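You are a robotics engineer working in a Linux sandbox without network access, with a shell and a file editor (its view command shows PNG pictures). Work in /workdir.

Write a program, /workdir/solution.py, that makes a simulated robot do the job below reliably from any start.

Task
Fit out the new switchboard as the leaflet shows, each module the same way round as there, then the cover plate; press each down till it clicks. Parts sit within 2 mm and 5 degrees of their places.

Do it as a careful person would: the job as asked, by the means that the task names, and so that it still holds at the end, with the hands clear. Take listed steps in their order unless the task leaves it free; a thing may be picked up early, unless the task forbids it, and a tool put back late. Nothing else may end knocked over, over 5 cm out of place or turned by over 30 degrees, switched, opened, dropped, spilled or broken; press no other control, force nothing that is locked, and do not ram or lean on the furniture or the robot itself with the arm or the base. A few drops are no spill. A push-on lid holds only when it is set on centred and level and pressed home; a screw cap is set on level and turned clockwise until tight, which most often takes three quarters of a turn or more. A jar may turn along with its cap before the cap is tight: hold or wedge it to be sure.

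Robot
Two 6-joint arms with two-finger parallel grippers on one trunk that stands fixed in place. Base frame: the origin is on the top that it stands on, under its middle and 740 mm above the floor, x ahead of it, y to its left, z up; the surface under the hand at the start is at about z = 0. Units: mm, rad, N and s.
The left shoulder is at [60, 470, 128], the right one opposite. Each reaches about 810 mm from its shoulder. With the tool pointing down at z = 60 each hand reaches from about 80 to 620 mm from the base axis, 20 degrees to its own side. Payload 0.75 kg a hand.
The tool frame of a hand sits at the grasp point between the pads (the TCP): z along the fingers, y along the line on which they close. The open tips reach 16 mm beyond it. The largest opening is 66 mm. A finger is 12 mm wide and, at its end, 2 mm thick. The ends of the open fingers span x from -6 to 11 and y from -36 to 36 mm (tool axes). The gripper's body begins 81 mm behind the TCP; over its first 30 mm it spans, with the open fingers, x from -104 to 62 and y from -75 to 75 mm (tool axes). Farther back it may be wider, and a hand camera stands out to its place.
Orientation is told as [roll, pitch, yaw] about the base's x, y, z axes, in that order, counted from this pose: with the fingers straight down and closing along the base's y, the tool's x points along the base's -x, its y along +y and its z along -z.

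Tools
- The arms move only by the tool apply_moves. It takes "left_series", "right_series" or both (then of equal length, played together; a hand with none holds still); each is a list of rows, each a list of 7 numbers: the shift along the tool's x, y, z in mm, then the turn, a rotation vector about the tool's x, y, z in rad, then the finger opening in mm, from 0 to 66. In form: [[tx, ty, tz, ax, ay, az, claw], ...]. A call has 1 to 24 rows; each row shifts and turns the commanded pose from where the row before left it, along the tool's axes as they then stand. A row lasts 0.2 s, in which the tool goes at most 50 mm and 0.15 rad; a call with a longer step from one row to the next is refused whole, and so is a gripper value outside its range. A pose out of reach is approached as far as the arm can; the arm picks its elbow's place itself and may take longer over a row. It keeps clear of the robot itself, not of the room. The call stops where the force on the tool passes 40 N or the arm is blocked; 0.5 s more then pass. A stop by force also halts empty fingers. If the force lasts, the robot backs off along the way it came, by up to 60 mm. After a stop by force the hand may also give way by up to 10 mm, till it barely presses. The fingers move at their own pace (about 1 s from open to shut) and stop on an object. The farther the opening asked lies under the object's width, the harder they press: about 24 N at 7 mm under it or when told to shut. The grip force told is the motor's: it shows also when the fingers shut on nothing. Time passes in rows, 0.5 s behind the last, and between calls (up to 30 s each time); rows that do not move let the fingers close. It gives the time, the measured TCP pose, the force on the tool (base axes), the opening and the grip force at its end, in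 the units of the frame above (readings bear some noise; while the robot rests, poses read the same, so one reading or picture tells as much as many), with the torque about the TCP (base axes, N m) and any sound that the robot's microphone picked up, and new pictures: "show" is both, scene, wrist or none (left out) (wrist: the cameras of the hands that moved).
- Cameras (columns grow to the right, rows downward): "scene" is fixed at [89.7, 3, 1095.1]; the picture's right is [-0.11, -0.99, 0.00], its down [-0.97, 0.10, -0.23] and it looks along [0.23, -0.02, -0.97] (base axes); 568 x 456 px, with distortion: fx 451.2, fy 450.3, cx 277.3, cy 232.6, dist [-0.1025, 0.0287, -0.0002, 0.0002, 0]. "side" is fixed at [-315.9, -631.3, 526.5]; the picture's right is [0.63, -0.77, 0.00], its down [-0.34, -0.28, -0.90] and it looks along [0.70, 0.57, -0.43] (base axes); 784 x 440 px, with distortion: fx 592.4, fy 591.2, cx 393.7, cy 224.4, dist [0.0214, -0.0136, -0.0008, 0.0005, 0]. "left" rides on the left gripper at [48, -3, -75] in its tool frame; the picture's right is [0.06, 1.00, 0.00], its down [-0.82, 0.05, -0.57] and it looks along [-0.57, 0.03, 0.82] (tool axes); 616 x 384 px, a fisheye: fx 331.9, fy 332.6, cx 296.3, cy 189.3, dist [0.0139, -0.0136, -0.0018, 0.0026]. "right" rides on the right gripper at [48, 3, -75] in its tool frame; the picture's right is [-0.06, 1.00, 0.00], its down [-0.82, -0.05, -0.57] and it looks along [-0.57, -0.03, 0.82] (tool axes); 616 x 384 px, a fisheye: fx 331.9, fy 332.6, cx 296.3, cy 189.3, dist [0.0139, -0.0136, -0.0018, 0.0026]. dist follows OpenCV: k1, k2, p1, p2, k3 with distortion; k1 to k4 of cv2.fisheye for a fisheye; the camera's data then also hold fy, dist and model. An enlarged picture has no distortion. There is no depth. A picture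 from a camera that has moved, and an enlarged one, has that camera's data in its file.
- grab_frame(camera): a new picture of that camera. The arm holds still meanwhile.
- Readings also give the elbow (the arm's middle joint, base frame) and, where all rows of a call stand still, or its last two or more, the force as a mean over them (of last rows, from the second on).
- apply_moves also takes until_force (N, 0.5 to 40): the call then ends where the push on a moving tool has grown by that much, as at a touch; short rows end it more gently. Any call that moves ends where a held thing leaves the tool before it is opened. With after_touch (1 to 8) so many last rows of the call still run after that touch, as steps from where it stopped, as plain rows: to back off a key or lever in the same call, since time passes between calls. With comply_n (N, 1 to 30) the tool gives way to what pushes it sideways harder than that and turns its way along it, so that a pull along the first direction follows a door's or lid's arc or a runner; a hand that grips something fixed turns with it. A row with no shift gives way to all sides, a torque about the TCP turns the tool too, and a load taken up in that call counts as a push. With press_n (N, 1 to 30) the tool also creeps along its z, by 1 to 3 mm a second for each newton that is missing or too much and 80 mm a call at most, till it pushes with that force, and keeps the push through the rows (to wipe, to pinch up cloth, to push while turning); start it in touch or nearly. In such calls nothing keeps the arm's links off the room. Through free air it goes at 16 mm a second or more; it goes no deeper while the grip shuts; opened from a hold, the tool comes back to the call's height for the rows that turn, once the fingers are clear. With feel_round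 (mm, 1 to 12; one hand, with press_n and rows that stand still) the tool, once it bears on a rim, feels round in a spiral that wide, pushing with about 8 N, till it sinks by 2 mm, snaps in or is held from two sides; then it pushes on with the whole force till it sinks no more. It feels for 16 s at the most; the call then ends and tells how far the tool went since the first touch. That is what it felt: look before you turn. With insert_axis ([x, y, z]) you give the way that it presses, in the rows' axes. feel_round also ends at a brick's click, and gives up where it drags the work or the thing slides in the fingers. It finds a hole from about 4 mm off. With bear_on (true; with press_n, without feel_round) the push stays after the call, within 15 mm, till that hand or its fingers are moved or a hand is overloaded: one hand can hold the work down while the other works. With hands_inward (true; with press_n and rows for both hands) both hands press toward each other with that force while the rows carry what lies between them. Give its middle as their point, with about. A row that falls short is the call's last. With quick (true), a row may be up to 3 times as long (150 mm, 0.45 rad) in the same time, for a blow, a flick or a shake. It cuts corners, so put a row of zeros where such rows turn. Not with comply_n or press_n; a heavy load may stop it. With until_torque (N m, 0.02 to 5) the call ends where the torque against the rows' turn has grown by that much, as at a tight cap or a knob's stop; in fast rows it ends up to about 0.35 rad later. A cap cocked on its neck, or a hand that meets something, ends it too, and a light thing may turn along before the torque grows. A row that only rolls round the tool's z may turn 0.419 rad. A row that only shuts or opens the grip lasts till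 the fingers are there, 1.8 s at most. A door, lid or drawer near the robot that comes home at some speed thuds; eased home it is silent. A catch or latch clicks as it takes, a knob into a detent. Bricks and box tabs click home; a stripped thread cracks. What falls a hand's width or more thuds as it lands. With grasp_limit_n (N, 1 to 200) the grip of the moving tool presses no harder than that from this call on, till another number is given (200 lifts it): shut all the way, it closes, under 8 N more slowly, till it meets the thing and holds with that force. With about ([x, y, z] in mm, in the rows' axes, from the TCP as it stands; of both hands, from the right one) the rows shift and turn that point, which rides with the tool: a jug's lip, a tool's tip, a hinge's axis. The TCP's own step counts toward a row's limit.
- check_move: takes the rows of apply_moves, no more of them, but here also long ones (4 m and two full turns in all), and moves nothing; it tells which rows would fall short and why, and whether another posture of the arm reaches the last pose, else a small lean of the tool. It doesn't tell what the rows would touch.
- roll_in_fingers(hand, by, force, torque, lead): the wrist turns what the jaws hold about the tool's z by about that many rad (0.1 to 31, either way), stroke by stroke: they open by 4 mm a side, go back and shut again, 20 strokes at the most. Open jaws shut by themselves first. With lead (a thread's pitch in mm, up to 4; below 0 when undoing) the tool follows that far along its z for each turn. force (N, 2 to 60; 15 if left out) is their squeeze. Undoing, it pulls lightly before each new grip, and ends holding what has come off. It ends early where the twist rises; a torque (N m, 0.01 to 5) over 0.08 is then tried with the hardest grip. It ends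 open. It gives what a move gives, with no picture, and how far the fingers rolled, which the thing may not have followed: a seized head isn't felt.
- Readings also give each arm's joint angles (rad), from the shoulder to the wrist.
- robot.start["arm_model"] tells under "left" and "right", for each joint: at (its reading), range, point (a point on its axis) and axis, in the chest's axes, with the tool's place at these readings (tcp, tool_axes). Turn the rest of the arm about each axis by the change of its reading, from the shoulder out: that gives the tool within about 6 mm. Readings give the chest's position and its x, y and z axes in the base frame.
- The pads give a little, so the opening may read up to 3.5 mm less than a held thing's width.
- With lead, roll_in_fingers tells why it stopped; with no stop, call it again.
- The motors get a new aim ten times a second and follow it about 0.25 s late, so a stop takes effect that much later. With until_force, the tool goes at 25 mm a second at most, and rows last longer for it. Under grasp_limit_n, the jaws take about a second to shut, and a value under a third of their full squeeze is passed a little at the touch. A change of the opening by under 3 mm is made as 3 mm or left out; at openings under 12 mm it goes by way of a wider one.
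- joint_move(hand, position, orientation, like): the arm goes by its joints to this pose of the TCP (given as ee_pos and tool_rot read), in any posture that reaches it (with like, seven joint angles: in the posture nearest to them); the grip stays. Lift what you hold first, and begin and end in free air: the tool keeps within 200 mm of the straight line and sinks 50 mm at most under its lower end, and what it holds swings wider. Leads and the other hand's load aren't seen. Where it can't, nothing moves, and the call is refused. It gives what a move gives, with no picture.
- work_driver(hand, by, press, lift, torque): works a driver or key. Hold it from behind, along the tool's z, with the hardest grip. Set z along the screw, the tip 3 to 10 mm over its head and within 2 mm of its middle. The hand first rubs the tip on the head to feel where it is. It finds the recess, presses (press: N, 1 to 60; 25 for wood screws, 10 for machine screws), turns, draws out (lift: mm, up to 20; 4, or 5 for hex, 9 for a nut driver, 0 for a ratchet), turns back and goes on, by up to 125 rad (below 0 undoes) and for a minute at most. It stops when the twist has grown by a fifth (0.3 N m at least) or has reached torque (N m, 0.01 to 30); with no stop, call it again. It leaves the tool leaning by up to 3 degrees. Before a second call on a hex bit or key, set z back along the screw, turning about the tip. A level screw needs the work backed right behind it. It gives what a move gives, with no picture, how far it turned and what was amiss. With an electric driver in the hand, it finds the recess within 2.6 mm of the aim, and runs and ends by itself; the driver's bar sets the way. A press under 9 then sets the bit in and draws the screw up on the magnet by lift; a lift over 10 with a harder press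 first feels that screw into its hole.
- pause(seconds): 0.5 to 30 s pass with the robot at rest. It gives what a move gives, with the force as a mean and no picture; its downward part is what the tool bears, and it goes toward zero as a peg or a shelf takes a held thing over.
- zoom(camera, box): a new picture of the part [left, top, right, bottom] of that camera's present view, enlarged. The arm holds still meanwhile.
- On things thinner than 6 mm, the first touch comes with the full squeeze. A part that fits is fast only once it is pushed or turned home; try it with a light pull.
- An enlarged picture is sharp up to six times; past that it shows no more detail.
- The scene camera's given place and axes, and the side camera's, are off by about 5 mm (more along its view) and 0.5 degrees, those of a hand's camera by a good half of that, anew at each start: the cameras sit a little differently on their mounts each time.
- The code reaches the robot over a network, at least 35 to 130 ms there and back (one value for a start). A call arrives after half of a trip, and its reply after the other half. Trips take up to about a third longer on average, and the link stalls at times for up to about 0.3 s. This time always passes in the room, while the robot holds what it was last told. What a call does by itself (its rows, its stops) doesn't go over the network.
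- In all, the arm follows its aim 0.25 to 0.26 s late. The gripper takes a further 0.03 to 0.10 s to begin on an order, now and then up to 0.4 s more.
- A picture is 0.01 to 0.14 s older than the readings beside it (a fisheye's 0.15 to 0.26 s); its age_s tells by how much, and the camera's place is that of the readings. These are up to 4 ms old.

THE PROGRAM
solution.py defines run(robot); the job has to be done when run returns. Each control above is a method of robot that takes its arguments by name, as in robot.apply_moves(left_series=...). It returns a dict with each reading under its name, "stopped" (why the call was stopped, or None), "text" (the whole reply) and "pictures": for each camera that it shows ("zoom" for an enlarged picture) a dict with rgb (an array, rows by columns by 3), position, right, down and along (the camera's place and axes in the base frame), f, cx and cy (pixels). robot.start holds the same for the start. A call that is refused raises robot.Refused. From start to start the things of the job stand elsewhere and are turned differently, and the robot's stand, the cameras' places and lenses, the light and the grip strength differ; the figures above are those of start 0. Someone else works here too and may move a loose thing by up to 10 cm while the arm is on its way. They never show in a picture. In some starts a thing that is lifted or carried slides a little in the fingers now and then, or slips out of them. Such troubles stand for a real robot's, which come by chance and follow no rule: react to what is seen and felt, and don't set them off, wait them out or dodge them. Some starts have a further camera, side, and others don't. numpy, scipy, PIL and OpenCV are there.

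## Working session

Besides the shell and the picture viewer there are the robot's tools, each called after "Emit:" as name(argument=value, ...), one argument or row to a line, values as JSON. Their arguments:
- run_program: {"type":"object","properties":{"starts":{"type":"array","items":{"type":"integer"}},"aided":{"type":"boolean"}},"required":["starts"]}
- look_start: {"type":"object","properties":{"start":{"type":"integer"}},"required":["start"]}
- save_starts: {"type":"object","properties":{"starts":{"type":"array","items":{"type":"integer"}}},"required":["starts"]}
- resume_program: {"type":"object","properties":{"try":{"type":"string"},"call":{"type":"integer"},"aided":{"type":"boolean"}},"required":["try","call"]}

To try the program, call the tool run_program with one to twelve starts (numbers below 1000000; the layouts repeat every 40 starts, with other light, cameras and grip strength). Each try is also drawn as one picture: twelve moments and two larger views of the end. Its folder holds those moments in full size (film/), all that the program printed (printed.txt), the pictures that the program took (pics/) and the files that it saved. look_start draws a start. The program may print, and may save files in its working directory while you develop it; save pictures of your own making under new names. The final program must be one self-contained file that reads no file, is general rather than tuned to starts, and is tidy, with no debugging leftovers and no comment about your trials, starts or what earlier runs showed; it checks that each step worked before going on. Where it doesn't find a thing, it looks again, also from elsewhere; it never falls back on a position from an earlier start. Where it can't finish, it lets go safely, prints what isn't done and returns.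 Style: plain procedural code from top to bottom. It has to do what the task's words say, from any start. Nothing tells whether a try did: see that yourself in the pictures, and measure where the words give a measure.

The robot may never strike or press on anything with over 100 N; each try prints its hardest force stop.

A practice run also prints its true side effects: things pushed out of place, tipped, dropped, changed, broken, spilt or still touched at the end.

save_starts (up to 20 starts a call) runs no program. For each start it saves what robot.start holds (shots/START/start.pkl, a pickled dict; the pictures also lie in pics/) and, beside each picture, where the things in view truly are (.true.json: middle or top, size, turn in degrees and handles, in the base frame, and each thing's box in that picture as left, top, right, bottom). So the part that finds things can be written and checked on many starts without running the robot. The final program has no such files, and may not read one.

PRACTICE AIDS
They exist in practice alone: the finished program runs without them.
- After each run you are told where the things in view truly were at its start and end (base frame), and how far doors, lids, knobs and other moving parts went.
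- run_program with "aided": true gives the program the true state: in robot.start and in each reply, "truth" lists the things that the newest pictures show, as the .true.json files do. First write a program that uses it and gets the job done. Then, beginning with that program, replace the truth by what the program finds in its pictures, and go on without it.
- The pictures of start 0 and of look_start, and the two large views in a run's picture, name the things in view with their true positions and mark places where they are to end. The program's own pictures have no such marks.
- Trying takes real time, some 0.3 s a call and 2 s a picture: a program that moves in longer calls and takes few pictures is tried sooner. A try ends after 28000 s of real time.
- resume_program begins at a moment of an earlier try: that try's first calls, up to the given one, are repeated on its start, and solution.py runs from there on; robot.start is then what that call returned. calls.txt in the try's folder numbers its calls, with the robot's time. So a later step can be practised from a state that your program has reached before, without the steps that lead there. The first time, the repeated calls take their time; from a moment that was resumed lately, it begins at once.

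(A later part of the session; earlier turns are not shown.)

```bash
cd /workdir && cat src/d_motion.py src/e_finding.py
```

```text
# ---------------------------------------------------------------- moving
# An arm keeps its last readings ("joints", "gap", "force"), how far its joints truly are
# from their readings ("error"), the tool's "pose" that follows from both, the angles it
# was last told ("aim"), and by how much those lead the joints through "sag" and friction.

JOINTS = [0, 1, 3, 4, 5, 6]
FRICTION = np.array([2.0, 8.0, 3.0, 0.5, 1.0, 2.0]) * 1e-3
WRIST = np.array([0.0, 0.0, -200.0])
MOST_STRETCH = 605.0
MOST_WAIST = 1.332
MOST_ROLL = 3.03
OPEN = 66.0


def make_arm(robot, name, job):
    start, model = robot.start, robot.start["arm_model"][name]
    chest = frame(start["chest position"], np.array(start["chest axes"]).T)
    axes = np.array(model["axis"])[JOINTS] @ chest[:3, :3].T
    tool = frame(model["tcp"], Rotation.from_matrix(np.array(model["tool_axes"]).T).as_matrix())
    arm = SimpleNamespace(robot=robot, job=job, name=name, side=1 if name == "left" else -1, claw=OPEN,
                          axes=axes / np.linalg.norm(axes, axis=1, keepdims=True),
                          points=apply(chest, np.array(model["point"])[JOINTS]),
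                          at=np.array(model["at"])[JOINTS], home=chest @ tool,
                          error=np.zeros(6), sag=np.zeros(6), lead=np.zeros(6),
                          clicked=False, box=None, origin=None, load=None, other=None, overviews=[], emptied=[])
    note(arm, start)
    arm.aim = arm.joints
    arm.mount = inverse(arm.pose) @ stated_camera(start["pictures"][name])
    return arm


def note(arm, reply):
    axes = Rotation.from_euler("xyz", reply[arm.name + "_tool_rot"]).as_matrix() @ DOWN_AXES
    arm.joints = solve(arm, frame(reply[arm.name + "_ee_pos"], axes),
                       np.array(reply[arm.name + "_joint angles"])[JOINTS])
    arm.pose = forward(arm, arm.joints + arm.error)[0]
    arm.gap, arm.squeeze = reply[arm.name + "_finger_gap"], reply[arm.name + "_gripper_force"]
    arm.force = reply[arm.name + "_wrist_force"][2]
    listen(arm, reply)


def listen(arm, reply):
    """Counts the parts that click home, less those that pop out again."""
    heard = " ".join(row for row in reply.get("text", "").splitlines() if row.startswith("heard"))
    clicks = heard.count("snap") + heard.count("click")
    arm.clicked |= clicks > 0
    arm.job.seated += clicks - heard.count("pop")


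def forward(arm, joints):
    """The tool's pose at these joint angles, and how it changes with each of them."""
    pose, axes, points = np.eye(4), [], []
    for axis, point, angle in zip(arm.axes, arm.points, joints - arm.at):
        axes.append(pose[:3, :3] @ axis)
        points.append(apply(pose, point))
        rotation = turn(axis * angle)
        pose = pose @ frame(point - rotation @ point, rotation)
    pose = pose @ arm.home
    return pose, np.r_[np.cross(axes, pose[:3, 3] - points).T, np.transpose(axes)]


def solve(arm, goal, joints):
    """The joint angles near the given ones that bring the tool to the goal."""
    joints = joints.copy()
    for _ in range(40):
        pose, jacobian = forward(arm, joints)
        miss = np.r_[goal[:3, 3] - pose[:3, 3], turn_vector(goal[:3, :3] @ pose[:3, :3].T)]
        if norm(miss[:3]) < 0.01 and norm(miss[3:]) < 1e-4:
            break
        step = np.linalg.lstsq(jacobian, miss, rcond=None)[0]
        joints += step * min(1, 0.4 / np.abs(step).max())
        joints[2] = max(joints[2], 0.1)
    joints[5] = wrap(joints[5])
    return joints


def wrist_of(arm, pose):
    """The wrist's distance from the shoulder, its bearing toward the middle and its height."""
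    x, y, z = apply(pose, WRIST) - arm.points[1]
    return norm((x, y, z)), np.arctan2(-arm.side * y, x), z


def within_reach(arm, goal):
    stretch, bearing, z = wrist_of(arm, goal)
    radius = np.sqrt(min(stretch, MOST_STRETCH) ** 2 - z * z)
    bearing = min(bearing, MOST_WAIST)
    wrist = arm.points[1] + (radius * np.cos(bearing), -arm.side * radius * np.sin(bearing), z)
    return shifted(goal, wrist - apply(goal, WRIST))


def waypoints(arm, joints, stride):
    """Poses that take the wrist straight from the aim to these angles, rolling the way it can."""
    a, b = (forward(arm, angles)[0] @ frame(WRIST) for angles in (arm.aim, joints))
    roll = (joints - arm.aim)[[0, 5]] @ np.sign(arm.axes[[0, 5], 2])
    swing = turn_vector(b[:3, :3] @ a[:3, :3].T @ turn(-roll * UP))
    way = norm(b[:3, 3] - a[:3, 3]) + norm(WRIST) * (norm(swing) + 0.5 * abs(roll))
    count = int(np.ceil(max(way / stride, (abs(roll) + norm(swing)) / 0.14, 1)))
    return [frame(a[:3, 3] + t * (b[:3, 3] - a[:3, 3]), turn(t * swing) @ turn(t * roll * UP) @ a[:3, :3])
            @ frame(-WRIST) for t in np.arange(count + 1) / count]


def play(arm, rows):
    """Sends the rows. False if the robot cut them short."""
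    for first in range(0, len(rows), 24):
        series = [[*map(float, row), float(arm.claw)] for row in rows[first:first + 24]]
        reply = arm.robot.apply_moves(**{arm.name + "_series": series})
        note(arm, reply)
        if reply["stopped"] or "out of reach" in reply["text"]:
            arm.aim, arm.sag, arm.lead = arm.joints, np.zeros(6), np.zeros(6)
            return False
    return True


def drive(arm, aim, stride=45.0):
    aim = np.r_[min(aim[0], MOST_WAIST), aim[1:5], np.clip(aim[5], -MOST_ROLL, MOST_ROLL)]
    poses = waypoints(arm, aim, stride)
    arm.aim = aim
    return play(arm, [as_six(inverse(a) @ b) for a, b in zip(poses, poses[1:])])


def move(arm, goal, stride=45.0):
    """Moves the tool through free air, allowing for the joints' sag and friction."""
    joints = solve(arm, within_reach(arm, goal), arm.joints + arm.error) - arm.error
    arm.sag = arm.aim - arm.joints - arm.lead * FRICTION
    arm.lead = np.clip(arm.lead + (joints - arm.joints) / 1.5e-3, -1, 1)
    return drive(arm, joints + arm.sag + arm.lead * FRICTION, stride)


def push(arm, depth):
    """Sets the aim lower, which makes the soft arm press harder on what it touches."""
    return drive(arm, solve(arm, shifted(forward(arm, arm.aim)[0], -depth * UP), arm.aim), 6.0)


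def ease(arm):
    """Takes the load off a tool that has met something, and leaves it where it is."""
    arm.lead = np.zeros(6)
    return drive(arm, arm.joints + arm.sag, 15.0)


def rise(arm, height):
    if arm.pose[2, 3] < height - 8:
        move(arm, shifted(arm.pose, (height - arm.pose[2, 3]) * UP), 30.0)


def set_claw(arm, claw):
    arm.claw = claw
    play(arm, [np.zeros(6)])


def pointing_down(x, y, z, yaw=0.0):
    return flat(x, y, z, yaw) @ frame(axes=DOWN_AXES)


def park(arm):
    rise(arm, 130)
    goal = pointing_down(240, arm.side * 440, 200)
    return any(move(arm, goal) for _ in range(3))


def look(arm):
    note(arm, arm.robot.pause(seconds=0.5))
    reply = arm.robot.grab_frame(camera=arm.name)
    listen(arm, reply)
    view = make_view(reply["pictures"][arm.name], arm.pose @ arm.mount)
    mask_fingers(view, arm.mount, arm.gap)
    return view


# ---------------------------------------------------------------- finding things

NEAR_YAWS = np.radians(np.arange(-12, 13, 3))
TILTED = [10, 10, 12, 0.12, 0.12, 0.15]
STEADY = [6, 6, 6, 0.04, 0.04, 0.08]
# Places of the tool for an overview (x, y toward the arm's own side, yaw) and the x they show.
VANTAGES = [(x, y, yaw, shown) for y in (30, 130, 235, 345, 450)
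            for x, yaw, shown in ((200, 0.0, 330), (320, -2.8, 190))]


def convincing(result, share=0.7, colour=0.35):
    return result["share"] > share and result["colour"] > colour and result["seen"] > 0.15


def sure(result, share=0.75, colour=0.35):
    """Glare or tinted light may spoil a large part's colours; then its edges have to match all the better."""
    return convincing(result, share, colour) or convincing(result, 0.85, -1)


def calibrate_camera(arm, picture):
    """Finds where the hand's camera truly sits from where it sees the fingers."""
    view, guess = make_view(picture, np.eye(4)), inverse(arm.mount)
    best = max((fit(view, fingers_shape(arm.gap), guess, [4] * 3 + [0.005] * 3, (12, 5, 2.5, 2),
                    start=guess @ frame((x, y, 0))) for x, y in itertools.product((-4, 0, 4), repeat=2)),
               key=lambda result: result["share"])
    if best["share"] > 0.7:
        arm.mount = inverse(best["pose"])
    return best["share"] > 0.7


def overviews(arm, near, count):
    """Yields batches of new views of the table, first of the point `near`, then of the rest."""
    places = sorted(VANTAGES, key=lambda place: np.hypot(place[3] - near[0], arm.side * place[1] - near[1]))
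    for first in range(0, len(places), count):
        views = []
        for x, y, yaw, _ in places[first:first + count]:
            rise(arm, 130)
            arm.claw = arm.claw if arm.load else OPEN
            move(arm, pointing_down(x, arm.side * y, 190, arm.side * yaw))
            views.append(look(arm))
        yield views


def scan(view, part, height, level, yaws, count, others=(), spread=LOOSE):
    """Searches the whole of an overview for a part that stands at about this height."""
    ahead = view["pose"][:2, 2] / norm(view["pose"][:2, 2])
    x, y = view["pose"][:2, 3] + 170 * ahead
    return find(view, part, flat(x, y, height), level, (220, 220), yaws, count, others, spread)


def refine_tilt(view, part, level, best):
    """Improves a find of a flat part that may lie aslant, by trying other tilts."""
    for _ in range(3):
        if not 0.25 < best["share"] < 0.9:
            break
        tries = [find(view, part, best["pose"] @ frame(axes=turn(tilt)), level, (25, 25), NEAR_YAWS, 1, (), TILTED)[0]
                 for tilt in ((0, 0, 0), (0.12, 0, 0), (-0.12, 0, 0), (0, 0.1, 0), (0, -0.1, 0))]
        best = max([best] + tries, key=lambda result: result["share"] + 0.3 * result["colour"])
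    return best


def seek_box(arm, filled, near):
    for views in overviews(arm, near, 1):
        best = scan(views[0], BOXES[filled], BOX_TOP, 0, ALL_ROUND, 5, carried(arm))[0]
        if sure(best):
            arm.box = best["pose"]
            return True
    return False


def sight_box(arm, view, filled, others=()):
    """Updates the box's pose from a close view, searching around if it is not where it was."""
    part = BOXES[filled]
    result = fit(view, part, arm.box, STEADY, others=others)
    if result["share"] < 0.75 or norm(result["pose"][:3, 3] - arm.box[:3, 3]) > 8:
        found = find(view, part, arm.box, 0, (120, 120), np.radians(np.arange(-30, 31, 3)), 5, others)
        result = max([result] + found, key=lambda each: each["count"] * each["share"])
    if result["share"] < 0.65 or result["count"] < (55 if result["share"] > 0.85 else 120):
        return False
    arm.box = result["pose"]
    return True


def calibrate_joints(arm):
    """Finds the joints' errors from views of the box, which stands level at a known height."""
    sights = []
    for yaw in (-0.2, -1.8):
        way = np.array([np.cos(yaw), arm.side * np.sin(yaw)])
        x, y = arm.box[:2, 3] - 35 * way
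        move(arm, pointing_down(x, y, 170, arm.side * yaw))
        best = find(look(arm), BOXES[0], arm.box, 0, (50, 50), NEAR_YAWS)[0]
        if not sure(best):
            return False
        sights.append((arm.joints, inverse(arm.pose) @ best["pose"]))

    def misfit(unknowns):
        back = inverse(flat(*unknowns[6:8], BOX_TOP, unknowns[8]))
        misses = [as_six(back @ forward(arm, joints + unknowns[:6])[0] @ seen) * (1, 1, 1, 150, 150, 150)
                  for joints, seen in sights]
        return np.r_[np.ravel(misses), unknowns[:6] * (100, 40, 30, 14, 14, 11)]

    answer = least_squares(misfit, np.r_[np.zeros(6), arm.box[:2, 3], yaw_of(arm.box)], x_scale="jac")
    if np.abs(answer.fun).max() > 3:
        return False
    arm.error, arm.box = answer.x[:6], flat(*answer.x[6:8], BOX_TOP, answer.x[8])
    arm.pose, arm.origin = forward(arm, arm.joints + arm.error)[0], arm.box
    return True


def get_ready(arm):
    """Calibrates the arm's camera and joints, and finds the box."""
    if not calibrate_camera(arm, arm.robot.start["pictures"][arm.name]):
        if not any(calibrate_camera(arm, views[0]) for views in overviews(arm, (190, arm.side * 130), 1)):
            return False
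    return any(seek_box(arm, 0, (300, 0)) and calibrate_joints(arm) for _ in range(3))


def carried(arm):
    return [(arm.load.part, arm.pose @ arm.load.pose)] if arm.load else []


def sight_load(arm, view, others=()):
    """Updates where the held part sits in the fingers; it may have slid down or swung. Where
    it shows too faintly for that, it is taken to sit as before."""
    load, axes = arm.load, arm.pose[:3, :3]
    gripped, last = arm.pose @ load.gripped, arm.pose @ load.pose
    slid = [last] + [shifted(gripped, -drop * UP) for drop in (0, 3, 6, 9, 12)]
    swung = (frame(gripped[:3, 3] + x * axes[:, 0] - drop * UP, turn(swing * axes[:, 1]) @ gripped[:3, :3])
             for x in (-5, 0, 5) for drop in (0, 4, 8, 12) for swing in np.linspace(-0.54, 0.54, 7))
    for starts, spread, share in ((slid, [1.5, 0.7, 5, 0.015, 0.025, 0.015], 0.62),
                                  (swung, [6, 0.7, 8, 0.015, 0.3, 0.015], 0.8)):
        best = max((fit(view, load.part, gripped, spread, (6, 3, 2, 2), others, start, axes) for start in starts),
                   key=lambda result: result["share"] + 0.3 * result["marks"])
        if best["share"] > share:
            load.pose = inverse(arm.pose) @ best["pose"]
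            break
    return best["share"] > 0.4
```

```bash
cd /workdir && cat src/f_handling.py; cat dev/hooks.py dev/trace.py dev/e_drop.py
```

```text
# ---------------------------------------------------------------- handling
# A grip is the tool's pose over the point of a part where the fingertips are to be. The
# fingers close along the part's y (crosswise: along its x), and the tool may lean about
# that line to reach farther.

TIP_HALF = 8.5
LEANS = (0, 0.13, -0.13, 0.26, -0.26, 0.38, -0.38)
GRIPS = [frame(TIP_HALF * abs(np.sin(lean)) * UP, turn(flip * UP) @ turn((0, lean, 0)) @ DOWN_AXES) @ frame(-TIP)
         for lean in LEANS for flip in (0, np.pi)]
CROSS_GRIPS = [flat(0, 0, 0, np.pi / 2) @ grip for grip in GRIPS[:10]]
HAND_CORNERS = np.array([(-104, -40, -100), (-104, 40, -100), (62, -75, -100), (62, 75, -100)], float)
RAIL_ENDS = np.array([(0, -75, -95), (0, 75, -95)], float)
CARRY = 128.0


def lifted(pose, height):
    return pose @ frame((0, 0, height))


def strain(arm, pose, grip):
    """How awkward it is to hold a part at this pose and a little above; 50 or more is too much."""
    tool = lifted(pose, 22) @ grip
    stretch, bearing, _ = wrist_of(arm, tool)
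    roll = wrap(bearing + arm.side * yaw_of(tool @ frame(axes=DOWN_AXES)))
    corners = apply(tool, HAND_CORNERS)
    from_foot = np.linalg.norm((apply(tool, RAIL_ENDS) - arm.points[1])[:, :2], axis=1).min()
    return (max(0, (stretch - 560) / 20) ** 2 + 3 * max(0, stretch - 596) + max(0, (200 - stretch) / 10) ** 2
            + max(0, (bearing - 1.24) / 0.05) ** 2 + 1500 * max(0, bearing - 1.315)
            + max(0, (138 - from_foot) / 4.5) ** 2
            + 500 * max(0, abs(roll) - 2.8) + 10 * (1 + grip[2, 2]) + 0.3 * grip[2, 0]
            + max(0, corners[:, 0].max() - 500) / 30 + max(0, np.abs(corners[:, 1]).max() - 545) / 10
            + max(0, 120 - np.linalg.norm(corners[:, :2], axis=1).min()) / 10)


def best_grip(arm, source, target, grips=GRIPS):
    return min(((strain(arm, source, grip) + strain(arm, target, grip), grip) for grip in grips),
               key=lambda entry: entry[0])


def grasp(arm, part, pose, grip, tips, width, others=()):
    """Takes a part by its width, with the fingertips `tips` above its origin."""
    arm.claw = width + 16
    for height, near, tries in ((22, 2.5, 4), (tips + 1.5, 0, 1), (tips, 1.3 if tips > -3 else 2, 3)):
        for _ in range(tries):
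            goal = lifted(pose, height) @ grip
            miss = (goal - arm.pose)[:3, 3]
            if height == tips and (arm.force > 11 or norm(miss[:2]) < 3 and abs(miss[2]) < near):
                break
            free = move(arm, goal, 20.0 if height > 20 else 7.0)
            result = fit(look(arm), part, pose, STEADY, others=others)
            seen = result["share"] > 0.6 and (result["marks"] > 0.35 or height < 20)
            if not free or not seen or arm.pose[2, 3] > goal[2, 3] + 12:
                ease(arm)
                return False
            pose = result["pose"]
            if norm((lifted(pose, height) @ grip - arm.pose)[:2, 3]) < near:
                break
    if arm.force > 11:
        ease(arm)
    held = inverse(arm.pose) @ pose
    held[1, 3] = 0
    set_claw(arm, 0)
    if abs(arm.gap - width + 1.2) > 2.8:
        set_claw(arm, width + 16)
        return False
    arm.load = SimpleNamespace(part=part, pose=held, gripped=held, width=width, source=pose)
    return True


def holding(arm):
    """Whether the part is still held. A grip that reads slack has a moment to take hold again."""
    if arm.load and arm.squeeze < 8:
        note(arm, arm.robot.pause(seconds=1.5))
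    if arm.load and arm.gap < arm.load.width - 4.5:
        arm.load = None
    return arm.load is not None


def lift(arm, height=CARRY):
    rise(arm, height)
    return holding(arm)


def tip_level(arm):
    """How high the fingers' lowest corner is above the held part's origin."""
    return apply(inverse(arm.load.pose), [TIP + (x, 0, 0) for x in (-TIP_HALF, TIP_HALF)])[:, 2].min()


def release(arm, room):
    set_claw(arm, arm.load.width + room)
    arm.load = None


def put_back(arm):
    """Sets the held part down where it was taken."""
    rise(arm, CARRY)
    for height, stride in ((CARRY - 20 - arm.load.source[2, 3], 45.0), (20, 15.0), (6, 7.0), (-2, 4.0)):
        move(arm, lifted(arm.load.source, height) @ inverse(arm.load.pose), stride)
    ease(arm)
    release(arm, 16)
    rise(arm, CARRY)


def offset_from(arm, target):
    """The held part's pose as seen from its target on the box."""
    return inverse(arm.box @ target) @ arm.pose @ arm.load.pose


def hold_over(arm, target, height, stride=45.0):
    offset = offset_from(arm, target)
    if height - 2.5 < offset[2, 3] < height:
        height = offset[2, 3]
    return move(arm, lifted(arm.box @ target, height) @ inverse(arm.load.pose), stride)


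def observe(arm, filled):
    """Sees the held part and the box in one picture."""
    view = look(arm)
    return (holding(arm) and sight_load(arm, view, [(BOXES[filled], arm.box)])
            and sight_box(arm, view, filled, carried(arm)))


def sideways_miss(arm, target, corners):
    return np.abs(apply(offset_from(arm, target), corners) - corners)[:, :2].max()


def line_up(arm, filled, target, corners, stages):
    """Brings the held part down over its target by stages of (height, allowed miss)."""
    for height, allowed in stages:
        for attempt in range(8):
            hold_over(arm, target, height, 45.0 if allowed > 3 else 7.0)
            if not observe(arm, filled):
                return False
            if (sideways_miss(arm, target, corners) < allowed + 0.15 * attempt
                    and offset_from(arm, target)[2, 3] < height + 2.5 + allowed):
                break
        else:
            return False
    return True


def feed_in(arm, target, corners, rim, depth):
    """Lowers the held part by small steps, centring it with each, till it is `depth` past the
    rim that it has to pass. Where it bears on that rim, it is rubbed round in a small circle."""
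    rubs = 0
    for attempt in range(22):
        height = offset_from(arm, target)[2, 3]
        if height < rim - depth or not holding(arm) or rubs > 7:
            break
        rubs += height < rim + 1.5 and arm.force > 9
        astray = rim + 1.5 < height < rim + 7 and sideways_miss(arm, target, corners) > 1 + 0.05 * attempt
        aside = 0.2 * rubs * np.array([np.cos(2.2 * rubs), np.sin(2.2 * rubs), 0])
        step = 0 if astray or arm.force > 9 + 0.4 * attempt else np.clip(height - rim, 3.5, 6)
        hold_over(arm, target @ frame(aside), height - step, 5.0)
    return holding(arm) and offset_from(arm, target)[2, 3] < rim - depth


def press(arm, depth, most):
    """Goes down by the depth and then presses harder and harder, up to `most` N, till it clicks."""
    free = move(arm, shifted(arm.pose, -depth * UP), 6.0)
    for _ in range(14):
        if arm.clicked or not free or arm.force > most:
            break
        free = push(arm, 3.5)
    ease(arm)
    return arm.clicked


def press_on(arm, base, top, grip):
    """Presses on a part close below, `top` high above its base, with the lowest corner of the
    shut fingers. A leaning tool presses in line with that base, so as not to wedge the part."""
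    corner = TIP - (TIP_HALF * np.sign(round(grip[2, 0], 2)), 0, top / grip[2, 2])
    pose = frame(base[:3, 3], base[:3, :3] @ grip[:3, :3]) @ frame(-corner)
    move(arm, shifted(pose, 20 * UP), 20.0)
    set_claw(arm, 0)
    for _ in range(3):
        move(arm, shifted(pose, 7 * UP), 8.0)
        if norm((pose - arm.pose)[:2, 3]) < 2.5:
            break
    return press(arm, arm.pose[2, 3] - pose[2, 3] + 3, 33)


def look_down(arm):
    """A view of what the fingers have just touched, with them out of the way."""
    rise(arm, 105)
    arm.claw = OPEN
    move(arm, shifted(arm.pose, 15 * UP))
    return look(arm)



# ---- dev hooks
import pickle, time as _time
np.set_printoptions(precision=1, suppress=True, linewidth=200)
LOG = []
def show6(T): return np.r_[T[:3,3],np.degrees(Rotation.from_matrix(T[:3,:3]).as_euler('xyz'))]
def dump(): pickle.dump(LOG, open('log.pkl', 'wb'))
class Proxy:
    def __init__(s, robot):
        s._r = robot; s.start = robot.start; s.Refused = robot.Refused; s.n = 0; s.f = open('replies.txt', 'w')
    def __getattr__(s, name):
        fn = getattr(s._r, name)
        def call(**kw):
            t0 = _time.time(); r = fn(**kw); s.n += 1; t1 = _time.time(); own = t0 - getattr(s, 't1') if 't1' in s.__dict__ else 0; s.t1 = t1
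            odd = [l for l in r.get('text', '').split('\n') if (l.split(':')[0] not in r or 'reach' in l or 'heard' in l) and 'allow a turn' not in l] + ([str(r['stopped'])] if r.get('stopped') else [])
            h = 'left' if 'left_series' in kw else 'right' if 'right_series' in kw else None
            line = f"#{s.n} t={r.get('time')} w={own:.1f}+{t1-t0:.1f} {name} {kw.get('camera', '')}"
            if h and name == 'apply_moves': line += f"{h} rows={len(kw[h+'_series'])} claw={kw[h+'_series'][-1][6]:.0f} p={r[h+'_ee_pos']} rot={r[h+'_tool_rot']} F={r[h+'_wrist_force']} gap={r[h+'_finger_gap']} grip={r[h+'_gripper_force']} q={r[h+'_joint angles']}"
            s.f.write(line + (' | ' + ' | '.join(odd) if odd and name != 'grab_frame' else '') + '\n'); s.f.flush()
            return r
        return call

# ---- dev trace
TR = SimpleNamespace(f=None, robot=None, fits=[])
def tr(*a): print(f'#{TR.robot.n}', *a, file=TR.f, flush=True)
def _sc(r): return '%.2f/m%.2f%s/%d %s' % (r['share'], r['marks'], '/c%.2f' % r['colour'] if 'colour' in r else '', r['count'], show6(r['pose']).round(1))
def _name(part):
    for k, v in MODULES.items():
        if v is part: return k
    for k, v in enumerate(BOXES):
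        if v is part: return f'box{k}'
    return 'cover' if part is COVER else 'fingers'
_look, _fit, _find = look, fit, find
VIEWS = {}
def look(arm):
    v = _look(arm); v['n'] = TR.robot.n
    VIEWS[v['n']] = dict(name=arm.name, pose=v['pose'], tool=arm.pose, mount=arm.mount, gap=arm.gap, cam={k: v[k] for k in ('f', 'fy', 'cx', 'cy', 'dist', 'model')})
    return v
DEPTH = [0]
def fit(view, part, guess, *a, **k):
    r = _fit(view, part, guess, *a, **k)
    if not DEPTH[0] and 'n' in view and _name(part) != 'fingers':
        TR.fits.append((view['n'], _name(part), guess, r)); tr('   fit', _name(part), _sc(r))
    return r
def find(view, part, guess, *a, **k):
    DEPTH[0] += 1; rs = _find(view, part, guess, *a, **k); DEPTH[0] -= 1
    TR.fits.append((view['n'], _name(part), guess, rs[0])); tr('   find in', view['n'], _name(part), ' | '.join(_sc(r) for r in rs[:2]))
    return rs
def _wrap(name, say):
    inner = globals()[name]
    def outer(*a, **k):
        r = inner(*a, **k); tr(name, say(r, *a)); return r
    globals()[name] = outer
def _short(r): return r.name if isinstance(r, SimpleNamespace) else show6(r).round(1) if isinstance(r, np.ndarray) and r.shape == (4, 4) else r
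for _n in 'calibrate_camera seek_box confirm_module insert_module set_on_ledge seat_height seat_module press_on put_back cover_height lay_cover carry_cover press_loose seat_cover line_up'.split():
    if _n in globals(): _wrap(_n, lambda r, *a: f'{a[0].name} {_short(r)} F={a[0].force}')
_wrap('calibrate_joints', lambda r, arm: f'{r} {np.degrees(arm.error)} {show6(arm.box)}')
_wrap('grasp', lambda r, arm, part, pose, grip, *a: f'{arm.name} {_name(part)} {r} gap {arm.gap} lean {np.degrees(np.arcsin(grip[2,0])):.0f} held {show6(inverse(arm.load.pose)@frame(TIP,DOWN_AXES)) if arm.load else None}')
_wrap('observe', lambda r, arm, *a: f'{r} held {show6(inverse(arm.load.pose)@frame(TIP,DOWN_AXES)) if arm.load else None} at {show6(inverse(arm.box)@arm.pose@arm.load.pose) if arm.load else None}')
_wrap('fit_cover', lambda r, arm: f'COVER {r[0].name} {r[1]}')
_wrap('plan', lambda r, arm, *a: f'{r.way} {r.cost:.1f} {None if r.ledge is None else r.ledge[:2,3]}')
_wrap('hold_over', lambda r, arm, target, height, *a: f'{height:.1f} -> {show6(offset_from(arm, target))} F={arm.force}')
_wrap('feed_in', lambda r, arm, *a: f'{r}')
_wrap('fit_module', lambda r, arm, step, *a: f'STEP {step} {r[0].name} {r[1]}')
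_run = run
def run(robot):
    TR.robot = Proxy(robot); TR.f = open('trace.txt', 'w')
    try: _run(TR.robot)
    finally: pickle.dump((VIEWS, TR.fits), open('fits.pkl', 'wb'))

# ---- dev: drop modules in odd ways and look at them
def topple(arm, step, lean, height, cross, yaw=0.0, shift=(0, 0)):
    kind = LEAFLET[step][0]
    arm, pose = locate_module(arm, step, [])
    grip = best_grip(arm, pose, pose, CROSS_GRIPS[:2] if cross else GRIPS[:2])[1]
    if not (grasp(arm, MODULES[kind], pose, grip, -5, 2 * half_width(kind) if cross else 44) and lift(arm)):
        return None
    arm.emptied.append(pose[:2, 3])
    x, y = pose[:2, 3] + shift
    out = np.arctan2(y - 470, x - 60)
    move(arm, pointing_down(x, y, 130, out + yaw))
    move(arm, flat(x, y, height, out + yaw) @ frame(axes=turn((0, lean, 0)) @ DOWN_AXES))
    set_claw(arm, 66)
    arm.load = None
    move(arm, shifted(arm.pose, 60 * UP))
    move(arm, pointing_down(x, y, 130, out))
    return x, y

def do_job(left, right):
    rng = np.random.default_rng(int(abs(left.pose[0, 3] * 1000)))
    park(right)
    get_ready(left); right.origin, right.box = left.origin, left.box
    for step in (4, 7, 0, 6, 8):
        cross = LEAFLET[step][0] in WIDE and rng.random() < 0.5
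        at = topple(left, step, rng.uniform(0.6, 0.9), rng.uniform(70, 110), cross, rng.uniform(-0.7, 0.7))
        if at:
            move(left, pointing_down(at[0] - 15, at[1], 125, 0)); tr('CLOSE', step, cross, look(left)['n'])
    for y in (130, 235, 345):
        move(left, pointing_down(200, y, 190, 0)); tr('OVER', look(left)['n'])
```

```bash
cd /workdir && cat src/g_job.py
```

```text
# ---------------------------------------------------------------- the job

LEDGES = [flat(x, y, BODY) for x in (-95, 95) for y in (-45, 0, 45)]
WINDOW_CORNERS = np.array([(x, y, 0) for x in (-WINDOW_X, WINDOW_X) for y in (-WINDOW_FAR, WINDOW_FAR)])


def slot_of(step):
    return flat(*LEAFLET[step][1:], 0)


def body_corners(kind):
    w = half_width(kind) - 1.7
    return np.array([(x, y, -BODY) for x in (-w, w) for y in (-19, 19)])


def in_slot(arm, pose, filled):
    x, y, z = (inverse(arm.box) @ pose)[:3, 3]
    return any(np.hypot(x - sx, y - sy) < 12 and z < 12 for _, sx, sy in LEAFLET[:filled])


def box_for(taker, arm):
    """Where the taker has the box, going by where the arm last saw it."""
    box = taker.origin @ inverse(arm.origin) @ arm.box
    return flat(*box[:2, 3], BOX_TOP, yaw_of(box))


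def hand_to(taker, arm):
    """Gives the taker its turn at the box."""
    if taker is not arm:
        park(arm)
        taker.box = box_for(taker, arm)
    return taker


def module_yaws(kind, heading):
    """A module that looks the same either way round is taken to face as the others do."""
    return heading + np.radians(np.arange(-90, 90, 10) if kind in SYMMETRIC else np.arange(0, 360, 10))


def maybe_drawn(arm, result):
    """Whether a find may be one of the drawings on the leaflet, which stands beyond the tray."""
    taken = arm.job.taken.values()
    beyond = max(pose[0, 3] for pose in taken) + 50 if len(taken) >= 4 else 470
    return result["pose"][0, 3] > beyond and abs(result["pose"][1, 3]) < 300 and result["share"] < 0.88


def likely_modules(arm, step, near):
    """Yields places where the step's module may stand, from the overviews at hand and new ones."""
    kind = LEAFLET[step][0]
    heading = np.angle(sum(np.exp(1j * yaw_of(pose)) for pose in arm.job.taken.values()))
    for views in itertools.chain([arm.overviews], overviews(arm, near, 2)):
        if views is not arm.overviews:
            arm.overviews, arm.emptied = views, []
        found = [result for view in views
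                 for result in scan(view, MODULES[kind], BODY + 3, CAP, module_yaws(kind, heading), 7,
                                    [(BOXES[step], arm.box)], [5, 5, 4, 0.04, 0.04, 0.15])
                 if convincing(result, 0.65, 1.15 - result["share"] - 0.3 * result["marks"])
                 and not maybe_drawn(arm, result)]
        tried = list(arm.emptied)
        for result in sorted(found, key=lambda result: -result["share"] - result["colour"] - result["marks"]):
            place = result["pose"][:2, 3]
            if all(norm(place - other) > 20 for other in tried) and len(tried) < len(arm.emptied) + 3:
                tried.append(place)
                yield flat(*place, result["pose"][2, 3], yaw_of(result["pose"]))


def plan(arm, source, slot, failed=()):
    """The grip for a module. If no grip does for both its place and its slot, also the ledge
    of the box on which it is to be set down, and the arm that takes it from there."""
    cost, grip = best_grip(arm, source, arm.box @ slot)
    options = [SimpleNamespace(cost=cost, grip=grip, ledge=None, taker=arm, way="direct")]
    for ledge, taker in itertools.product(LEDGES, (arm, arm.other)):
        box = box_for(taker, arm)
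        onward = best_grip(taker, box @ ledge, box @ slot)[0]
        for way, grips, extra in (("lengthwise", GRIPS, 5), ("crosswise", CROSS_GRIPS, 8)):
            cost, grip = best_grip(arm, source, arm.box @ ledge, grips)
            options.append(SimpleNamespace(cost=cost + onward + extra, grip=grip, ledge=ledge, taker=taker,
                                           way=f"{way} to {taker.name}"))
    return min(options, key=lambda option: option.cost + 3 * failed.count(option.way) ** 2)


def confirm_module(arm, step, guess):
    """Looks at a module from close above, from other sides if glare or shade leave a doubt.
    Gives its pose if it is of the step's kind."""
    kind, grip = LEAFLET[step][0], plan(arm, guess, slot_of(step)).grip
    arm.claw = 60
    rise(arm, CARRY)
    above = lifted(guess, max(55, CARRY - 25 - guess[2, 3]))
    for back, swing in ((10, 0), (30, 1.2), (30, -1.2)):
        move(arm, above @ flat(0, 0, 0, swing) @ grip @ frame((back, 0, 0)))
        found = find(look(arm), MODULES[kind], guess @ flat(0, 0, 0, -yaw_of(guess)), CAP, (70, 70),
                     module_yaws(kind, yaw_of(guess)), 5, [(BOXES[step], arm.box)], STEADY)
        found = [result for result in found if convincing(result, 0.6, -1) and not in_slot(arm, result["pose"], step)]
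        poses = [result["pose"] for result in found if convincing(result, 0.75, 0.4) and result["marks"] > 0.6
                 or convincing(result, 0.9, 0.1) and result["marks"] > 0.9]
        if poses or not found:
            break
    return min(poses, key=lambda pose: norm(pose[:3, 3] - guess[:3, 3]), default=None)


def locate_module(arm, step, hints):
    """Gives the arm that has found the step's module, and the module's pose or None."""
    for _ in range(2):
        near = hints[0][:2, 3] if hints else (330, arm.side * 290)
        for guess in itertools.chain(hints, likely_modules(arm, step, near)):
            pose = confirm_module(arm, step, guess)
            if pose is not None:
                return arm, pose
        arm, hints = hand_to(arm.other, arm), []
    return arm, None


def bring(arm, filled, target, corners, stages):
    """Lines the held part up over its target, looking for the box anew if it has gone."""
    for _ in range(3):
        if line_up(arm, filled, target, corners, stages):
            return True
        if not lift(arm) or not seek_box(arm, filled, arm.box[:2, 3]):
            break
    return False


def insert_module(arm, step):
    """Lowers the held module into its slot, as far as the fingers allow, and lets go."""
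    slot, corners = slot_of(step), body_corners(LEAFLET[step][0])
    if not bring(arm, step, slot, corners, [(50, 12), (29, 2.5)]):
        return False
    for _ in range(4):
        if feed_in(arm, slot, corners, BODY, 3.5):
            lowest = max(-tip_level(arm), 3)
            for _ in range(2):
                if offset_from(arm, slot)[2, 3] > lowest + 2.5:
                    hold_over(arm, slot, lowest - 2, 5.0)
            ease(arm)
            release(arm, 10)
            return True
        ease(arm)
        if not holding(arm) or not line_up(arm, step, slot, corners, [(29, 2.5)]):
            break
    return False


def set_on_ledge(arm, step, ledge):
    if not bring(arm, step, ledge, body_corners(LEAFLET[step][0]), [(34, 12), (15, 2.5), (5, 2)]):
        return False
    hold_over(arm, ledge, -3, 4.0)
    ease(arm)
    release(arm, 16)
    return True


def seat_height(arm, step):
    """How far the step's module stands above its seat, or None if it is not seen in its slot."""
    view = look_down(arm)
    if not sight_box(arm, view, step + 1):
        return None
    slot = arm.box @ slot_of(step)
    result = max((fit(view, MODULES[LEAFLET[step][0]], lifted(slot, z), [1, 1, 4, 0.05, 0.05, 0.03],
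                      (5, 3, 2, 2), [(BOXES[step], arm.box)]) for z in (0, 3, 6, 10)),
                 key=lambda result: result["share"])
    return (inverse(slot) @ result["pose"])[2, 3] if result["share"] > 0.5 else None


def press_module(arm, step, grip, x=0.0, height=2.0):
    top = MODULES[LEAFLET[step][0]]["blocks"][:, 1, 2].max()
    press_on(arm, arm.box @ slot_of(step) @ frame((x, 0, height)), top, grip)


def seat_module(arm, step, grip):
    """Presses the module in the step's slot, on one spot after another, till it clicks. Gives
    how far it is left above its seat, or None if it is not seen there."""
    height = 2.0
    for x in (0, 0, 3.5, -3.5):
        if not arm.clicked and height is not None:
            press_module(arm, step, grip, x, height)
        height = 0.0 if arm.clicked else seat_height(arm, step)
    return height


def press_loose(arm, count):
    """If fewer than `count` parts are home, as one has popped out, presses the modules again."""
    for step in range(len(LEAFLET)):
        if arm.job.seated >= count:
            break
        slots = [(each, box_for(each, arm) @ slot_of(step)) for each in (arm, arm.other)]
        options = [(*best_grip(each, slot, slot), each, slot) for each, slot in slots]
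        _, grip, taker, slot = min(options, key=lambda option: option[0] + 10 * (option[2] is not arm))
        arm = hand_to(taker, arm)
        rise(arm, CARRY)
        move(arm, lifted(slot, 55) @ grip)
        sight_box(arm, look_down(arm), len(LEAFLET))
        arm.clicked = False
        press_module(arm, step, grip)
    return arm


def fit_module(arm, step):
    """Fetches the step's module and fits it. Gives the arm at work, and whether it is done."""
    kind, slot, hints, failed = LEAFLET[step][0], slot_of(step), [], []
    for _ in range(10):
        arm, pose = locate_module(arm, step, hints)
        if pose is None:
            break
        arm.job.taken.setdefault(step, pose)
        choice = plan(arm, pose, slot, failed)
        width = 2 * half_width(kind) if choice.way.startswith("crosswise") else 44
        tips = max(-7, BOX_TOP + 1 - pose[2, 3]) if pose[2, 3] > BOX_TOP - 5 else -7
        hints, arm.clicked = [flat(*pose[:3, 3], yaw_of(pose))], False
        if grasp(arm, MODULES[kind], pose, choice.grip, tips, width, [(BOXES[step], arm.box)]) and lift(arm):
            arm.emptied.append(pose[:2, 3])
            if choice.ledge is None and insert_module(arm, step):
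                height = seat_module(arm, step, choice.grip)
                if height is not None and height < 0.7:
                    return arm, True
                hints = [arm.box @ lifted(slot, height or 12)]
            elif choice.ledge is not None and set_on_ledge(arm, step, choice.ledge):
                arm = hand_to(choice.taker, arm)
                hints, failed = [arm.box @ choice.ledge], []
                continue
        if holding(arm):
            put_back(arm)
        failed.append(choice.way)
    return arm, False


def confirm_cover(arm, guess):
    """Looks at the cover from close above. Gives its pose and the grip for it, or None."""
    poses = [guess @ flat(0, 0, 0, angle) for angle in (0, np.pi)]
    _, grip, pose = min(((*best_grip(arm, pose, arm.box), pose) for pose in poses), key=lambda option: option[0])
    arm.claw = OPEN
    rise(arm, CARRY)
    move(arm, lifted(pose, max(75, 115 - pose[2, 3])) @ grip)
    view = look(arm)
    best = find(view, COVER, pose, COVER_THICK, (60, 60), 2 * NEAR_YAWS, 3, (), TILTED)[0]
    best = refine_tilt(view, COVER, COVER_THICK, best)
    return (best["pose"], grip) if sure(best, 0.7, 0.2) else None


def likely_covers(arm):
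    for views in overviews(arm, (300, arm.side * 340), 1):
        for height in (15, 50):
            best = scan(views[0], COVER, height, COVER_THICK, ALL_ROUND[:30], 5, (), TILTED)[0]
            best = refine_tilt(views[0], COVER, COVER_THICK, best)
            if sure(best, 0.55, 0.2) and not maybe_drawn(arm, best):
                yield best["pose"]
                break


def locate_cover(arm, hints):
    """Gives the arm that has found the cover, and its pose and grip or None."""
    for _ in range(2):
        for guess in itertools.chain(hints, likely_covers(arm)):
            found = confirm_cover(arm, guess)
            if found is not None:
                return arm, found
        arm, hints = hand_to(arm.other, arm), []
    return arm, None


def carry_cover(arm):
    """Lifts the cover and, unless it has swung in the fingers, turns it in the open."""
    if not lift(arm, CARRY + 15) or not sight_load(arm, look(arm)):
        return False
    if norm(as_six(inverse(arm.load.gripped) @ arm.load.pose)[3:]) > 0.3:
        return False
    goal = arm.box @ inverse(arm.load.pose)
    if norm((goal - arm.pose)[:2, 3]) > 60 or norm(as_six(inverse(goal) @ arm.pose)[3:]) > 0.5:
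        for axes in (arm.pose, goal):
            move(arm, frame((270, arm.side * 210, CARRY + 15), axes[:3, :3]))
    return holding(arm) and bring(arm, len(LEAFLET), np.eye(4), WINDOW_CORNERS, [(80, 25), (40, 4)])


def lay_cover(arm):
    """Lowers the held cover over the modules' caps, as far as the fingers allow, and lets go."""
    if not bring(arm, len(LEAFLET), np.eye(4), WINDOW_CORNERS, [(19, 1)]):
        return False
    if tip_level(arm) > 1:
        feed_in(arm, np.eye(4), WINDOW_CORNERS, CAP, min(tip_level(arm) - 0.7, 3))
        ease(arm)
    if not holding(arm):
        return False
    release(arm, 4)
    return True


def cover_height(arm):
    """How far the cover's highest corner is above its seat, or None if it is not on the box."""
    view = look_down(arm)
    box = fit(view, BOXES[-1], arm.box, STEADY, others=[(COVER, lifted(arm.box, 2))])
    result = max((fit(view, COVER, lifted(arm.box, z), STEADY, others=[(BOXES[-1], arm.box)]) for z in (0, 4, 8, 12)),
                 key=lambda result: result["share"])
    if box["share"] > 0.6:
        arm.box = box["pose"]
    return apply(inverse(arm.box) @ result["pose"], WINDOW_CORNERS)[:, 2].max() if result["share"] > 0.6 else None


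def seat_cover(arm):
    """If the cover lies round the caps, presses it, on one spot after another, till it clicks."""
    grip = best_grip(arm, arm.box, arm.box)[1]
    for x in (0, 0, -45, 45):
        height = None if arm.clicked else cover_height(arm)
        if height is None or height > 8.5:
            break
        press_on(arm, arm.box @ frame((x, 0, min(height, 4))), COVER_THICK, grip)
    return arm.clicked


def fit_cover(arm):
    """Fetches the cover and fits it. Gives the arm at work, and whether it is done."""
    hints = []
    for _ in range(8):
        arm, found = locate_cover(arm, hints)
        if found is None:
            break
        pose, grip = found
        on_caps = norm((pose - arm.box)[:2, 3]) < 15
        tips = 4 if on_caps else np.clip(TRAY_FLOOR + 2 - pose[2, 3], -6, 1.5)
        hints, arm.clicked = [pose], False
        if grasp(arm, COVER, pose, grip, tips, 2 * WINDOW_NEAR) and (on_caps or carry_cover(arm)):
            hints = [lifted(arm.box, CAP), pose]
            if lay_cover(arm) and seat_cover(arm):
                return arm, True
        if holding(arm):
            put_back(arm)
            hints = [pose]
    return arm, False


def do_job(left, right):
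    """Gives what is not done, or None."""
    park(left)
    for arm in (right, left):
        if not get_ready(arm):
            return "no module is fitted, as the box was not found"
        if arm is right:
            park(arm)
    for step, (kind, _, _) in enumerate(LEAFLET):
        arm, done = fit_module(hand_to(left, arm), step)
        if not done:
            return f"module {step + 1} ({kind}), the modules after it and the cover plate are not fitted"
    arm, done = fit_cover(hand_to(right, press_loose(arm, len(LEAFLET))))
    if not done:
        return "the cover plate is not fitted"
    press_loose(arm, len(LEAFLET) + 1)
    return None if arm.job.seated > len(LEAFLET) else "a part was not heard to click home"


def run(robot):
    job = SimpleNamespace(seated=0, taken={})
    left, right = make_arm(robot, "left", job), make_arm(robot, "right", job)
    left.other, right.other = right, left
    try:
        missing = do_job(left, right)
    except robot.Refused as refusal:
        missing = f"the robot refused a move ({refusal})"
    for arm in (left, right):
        if holding(arm):
            put_back(arm)
        park(arm)
    if missing:
        print("Not done:", missing)
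```

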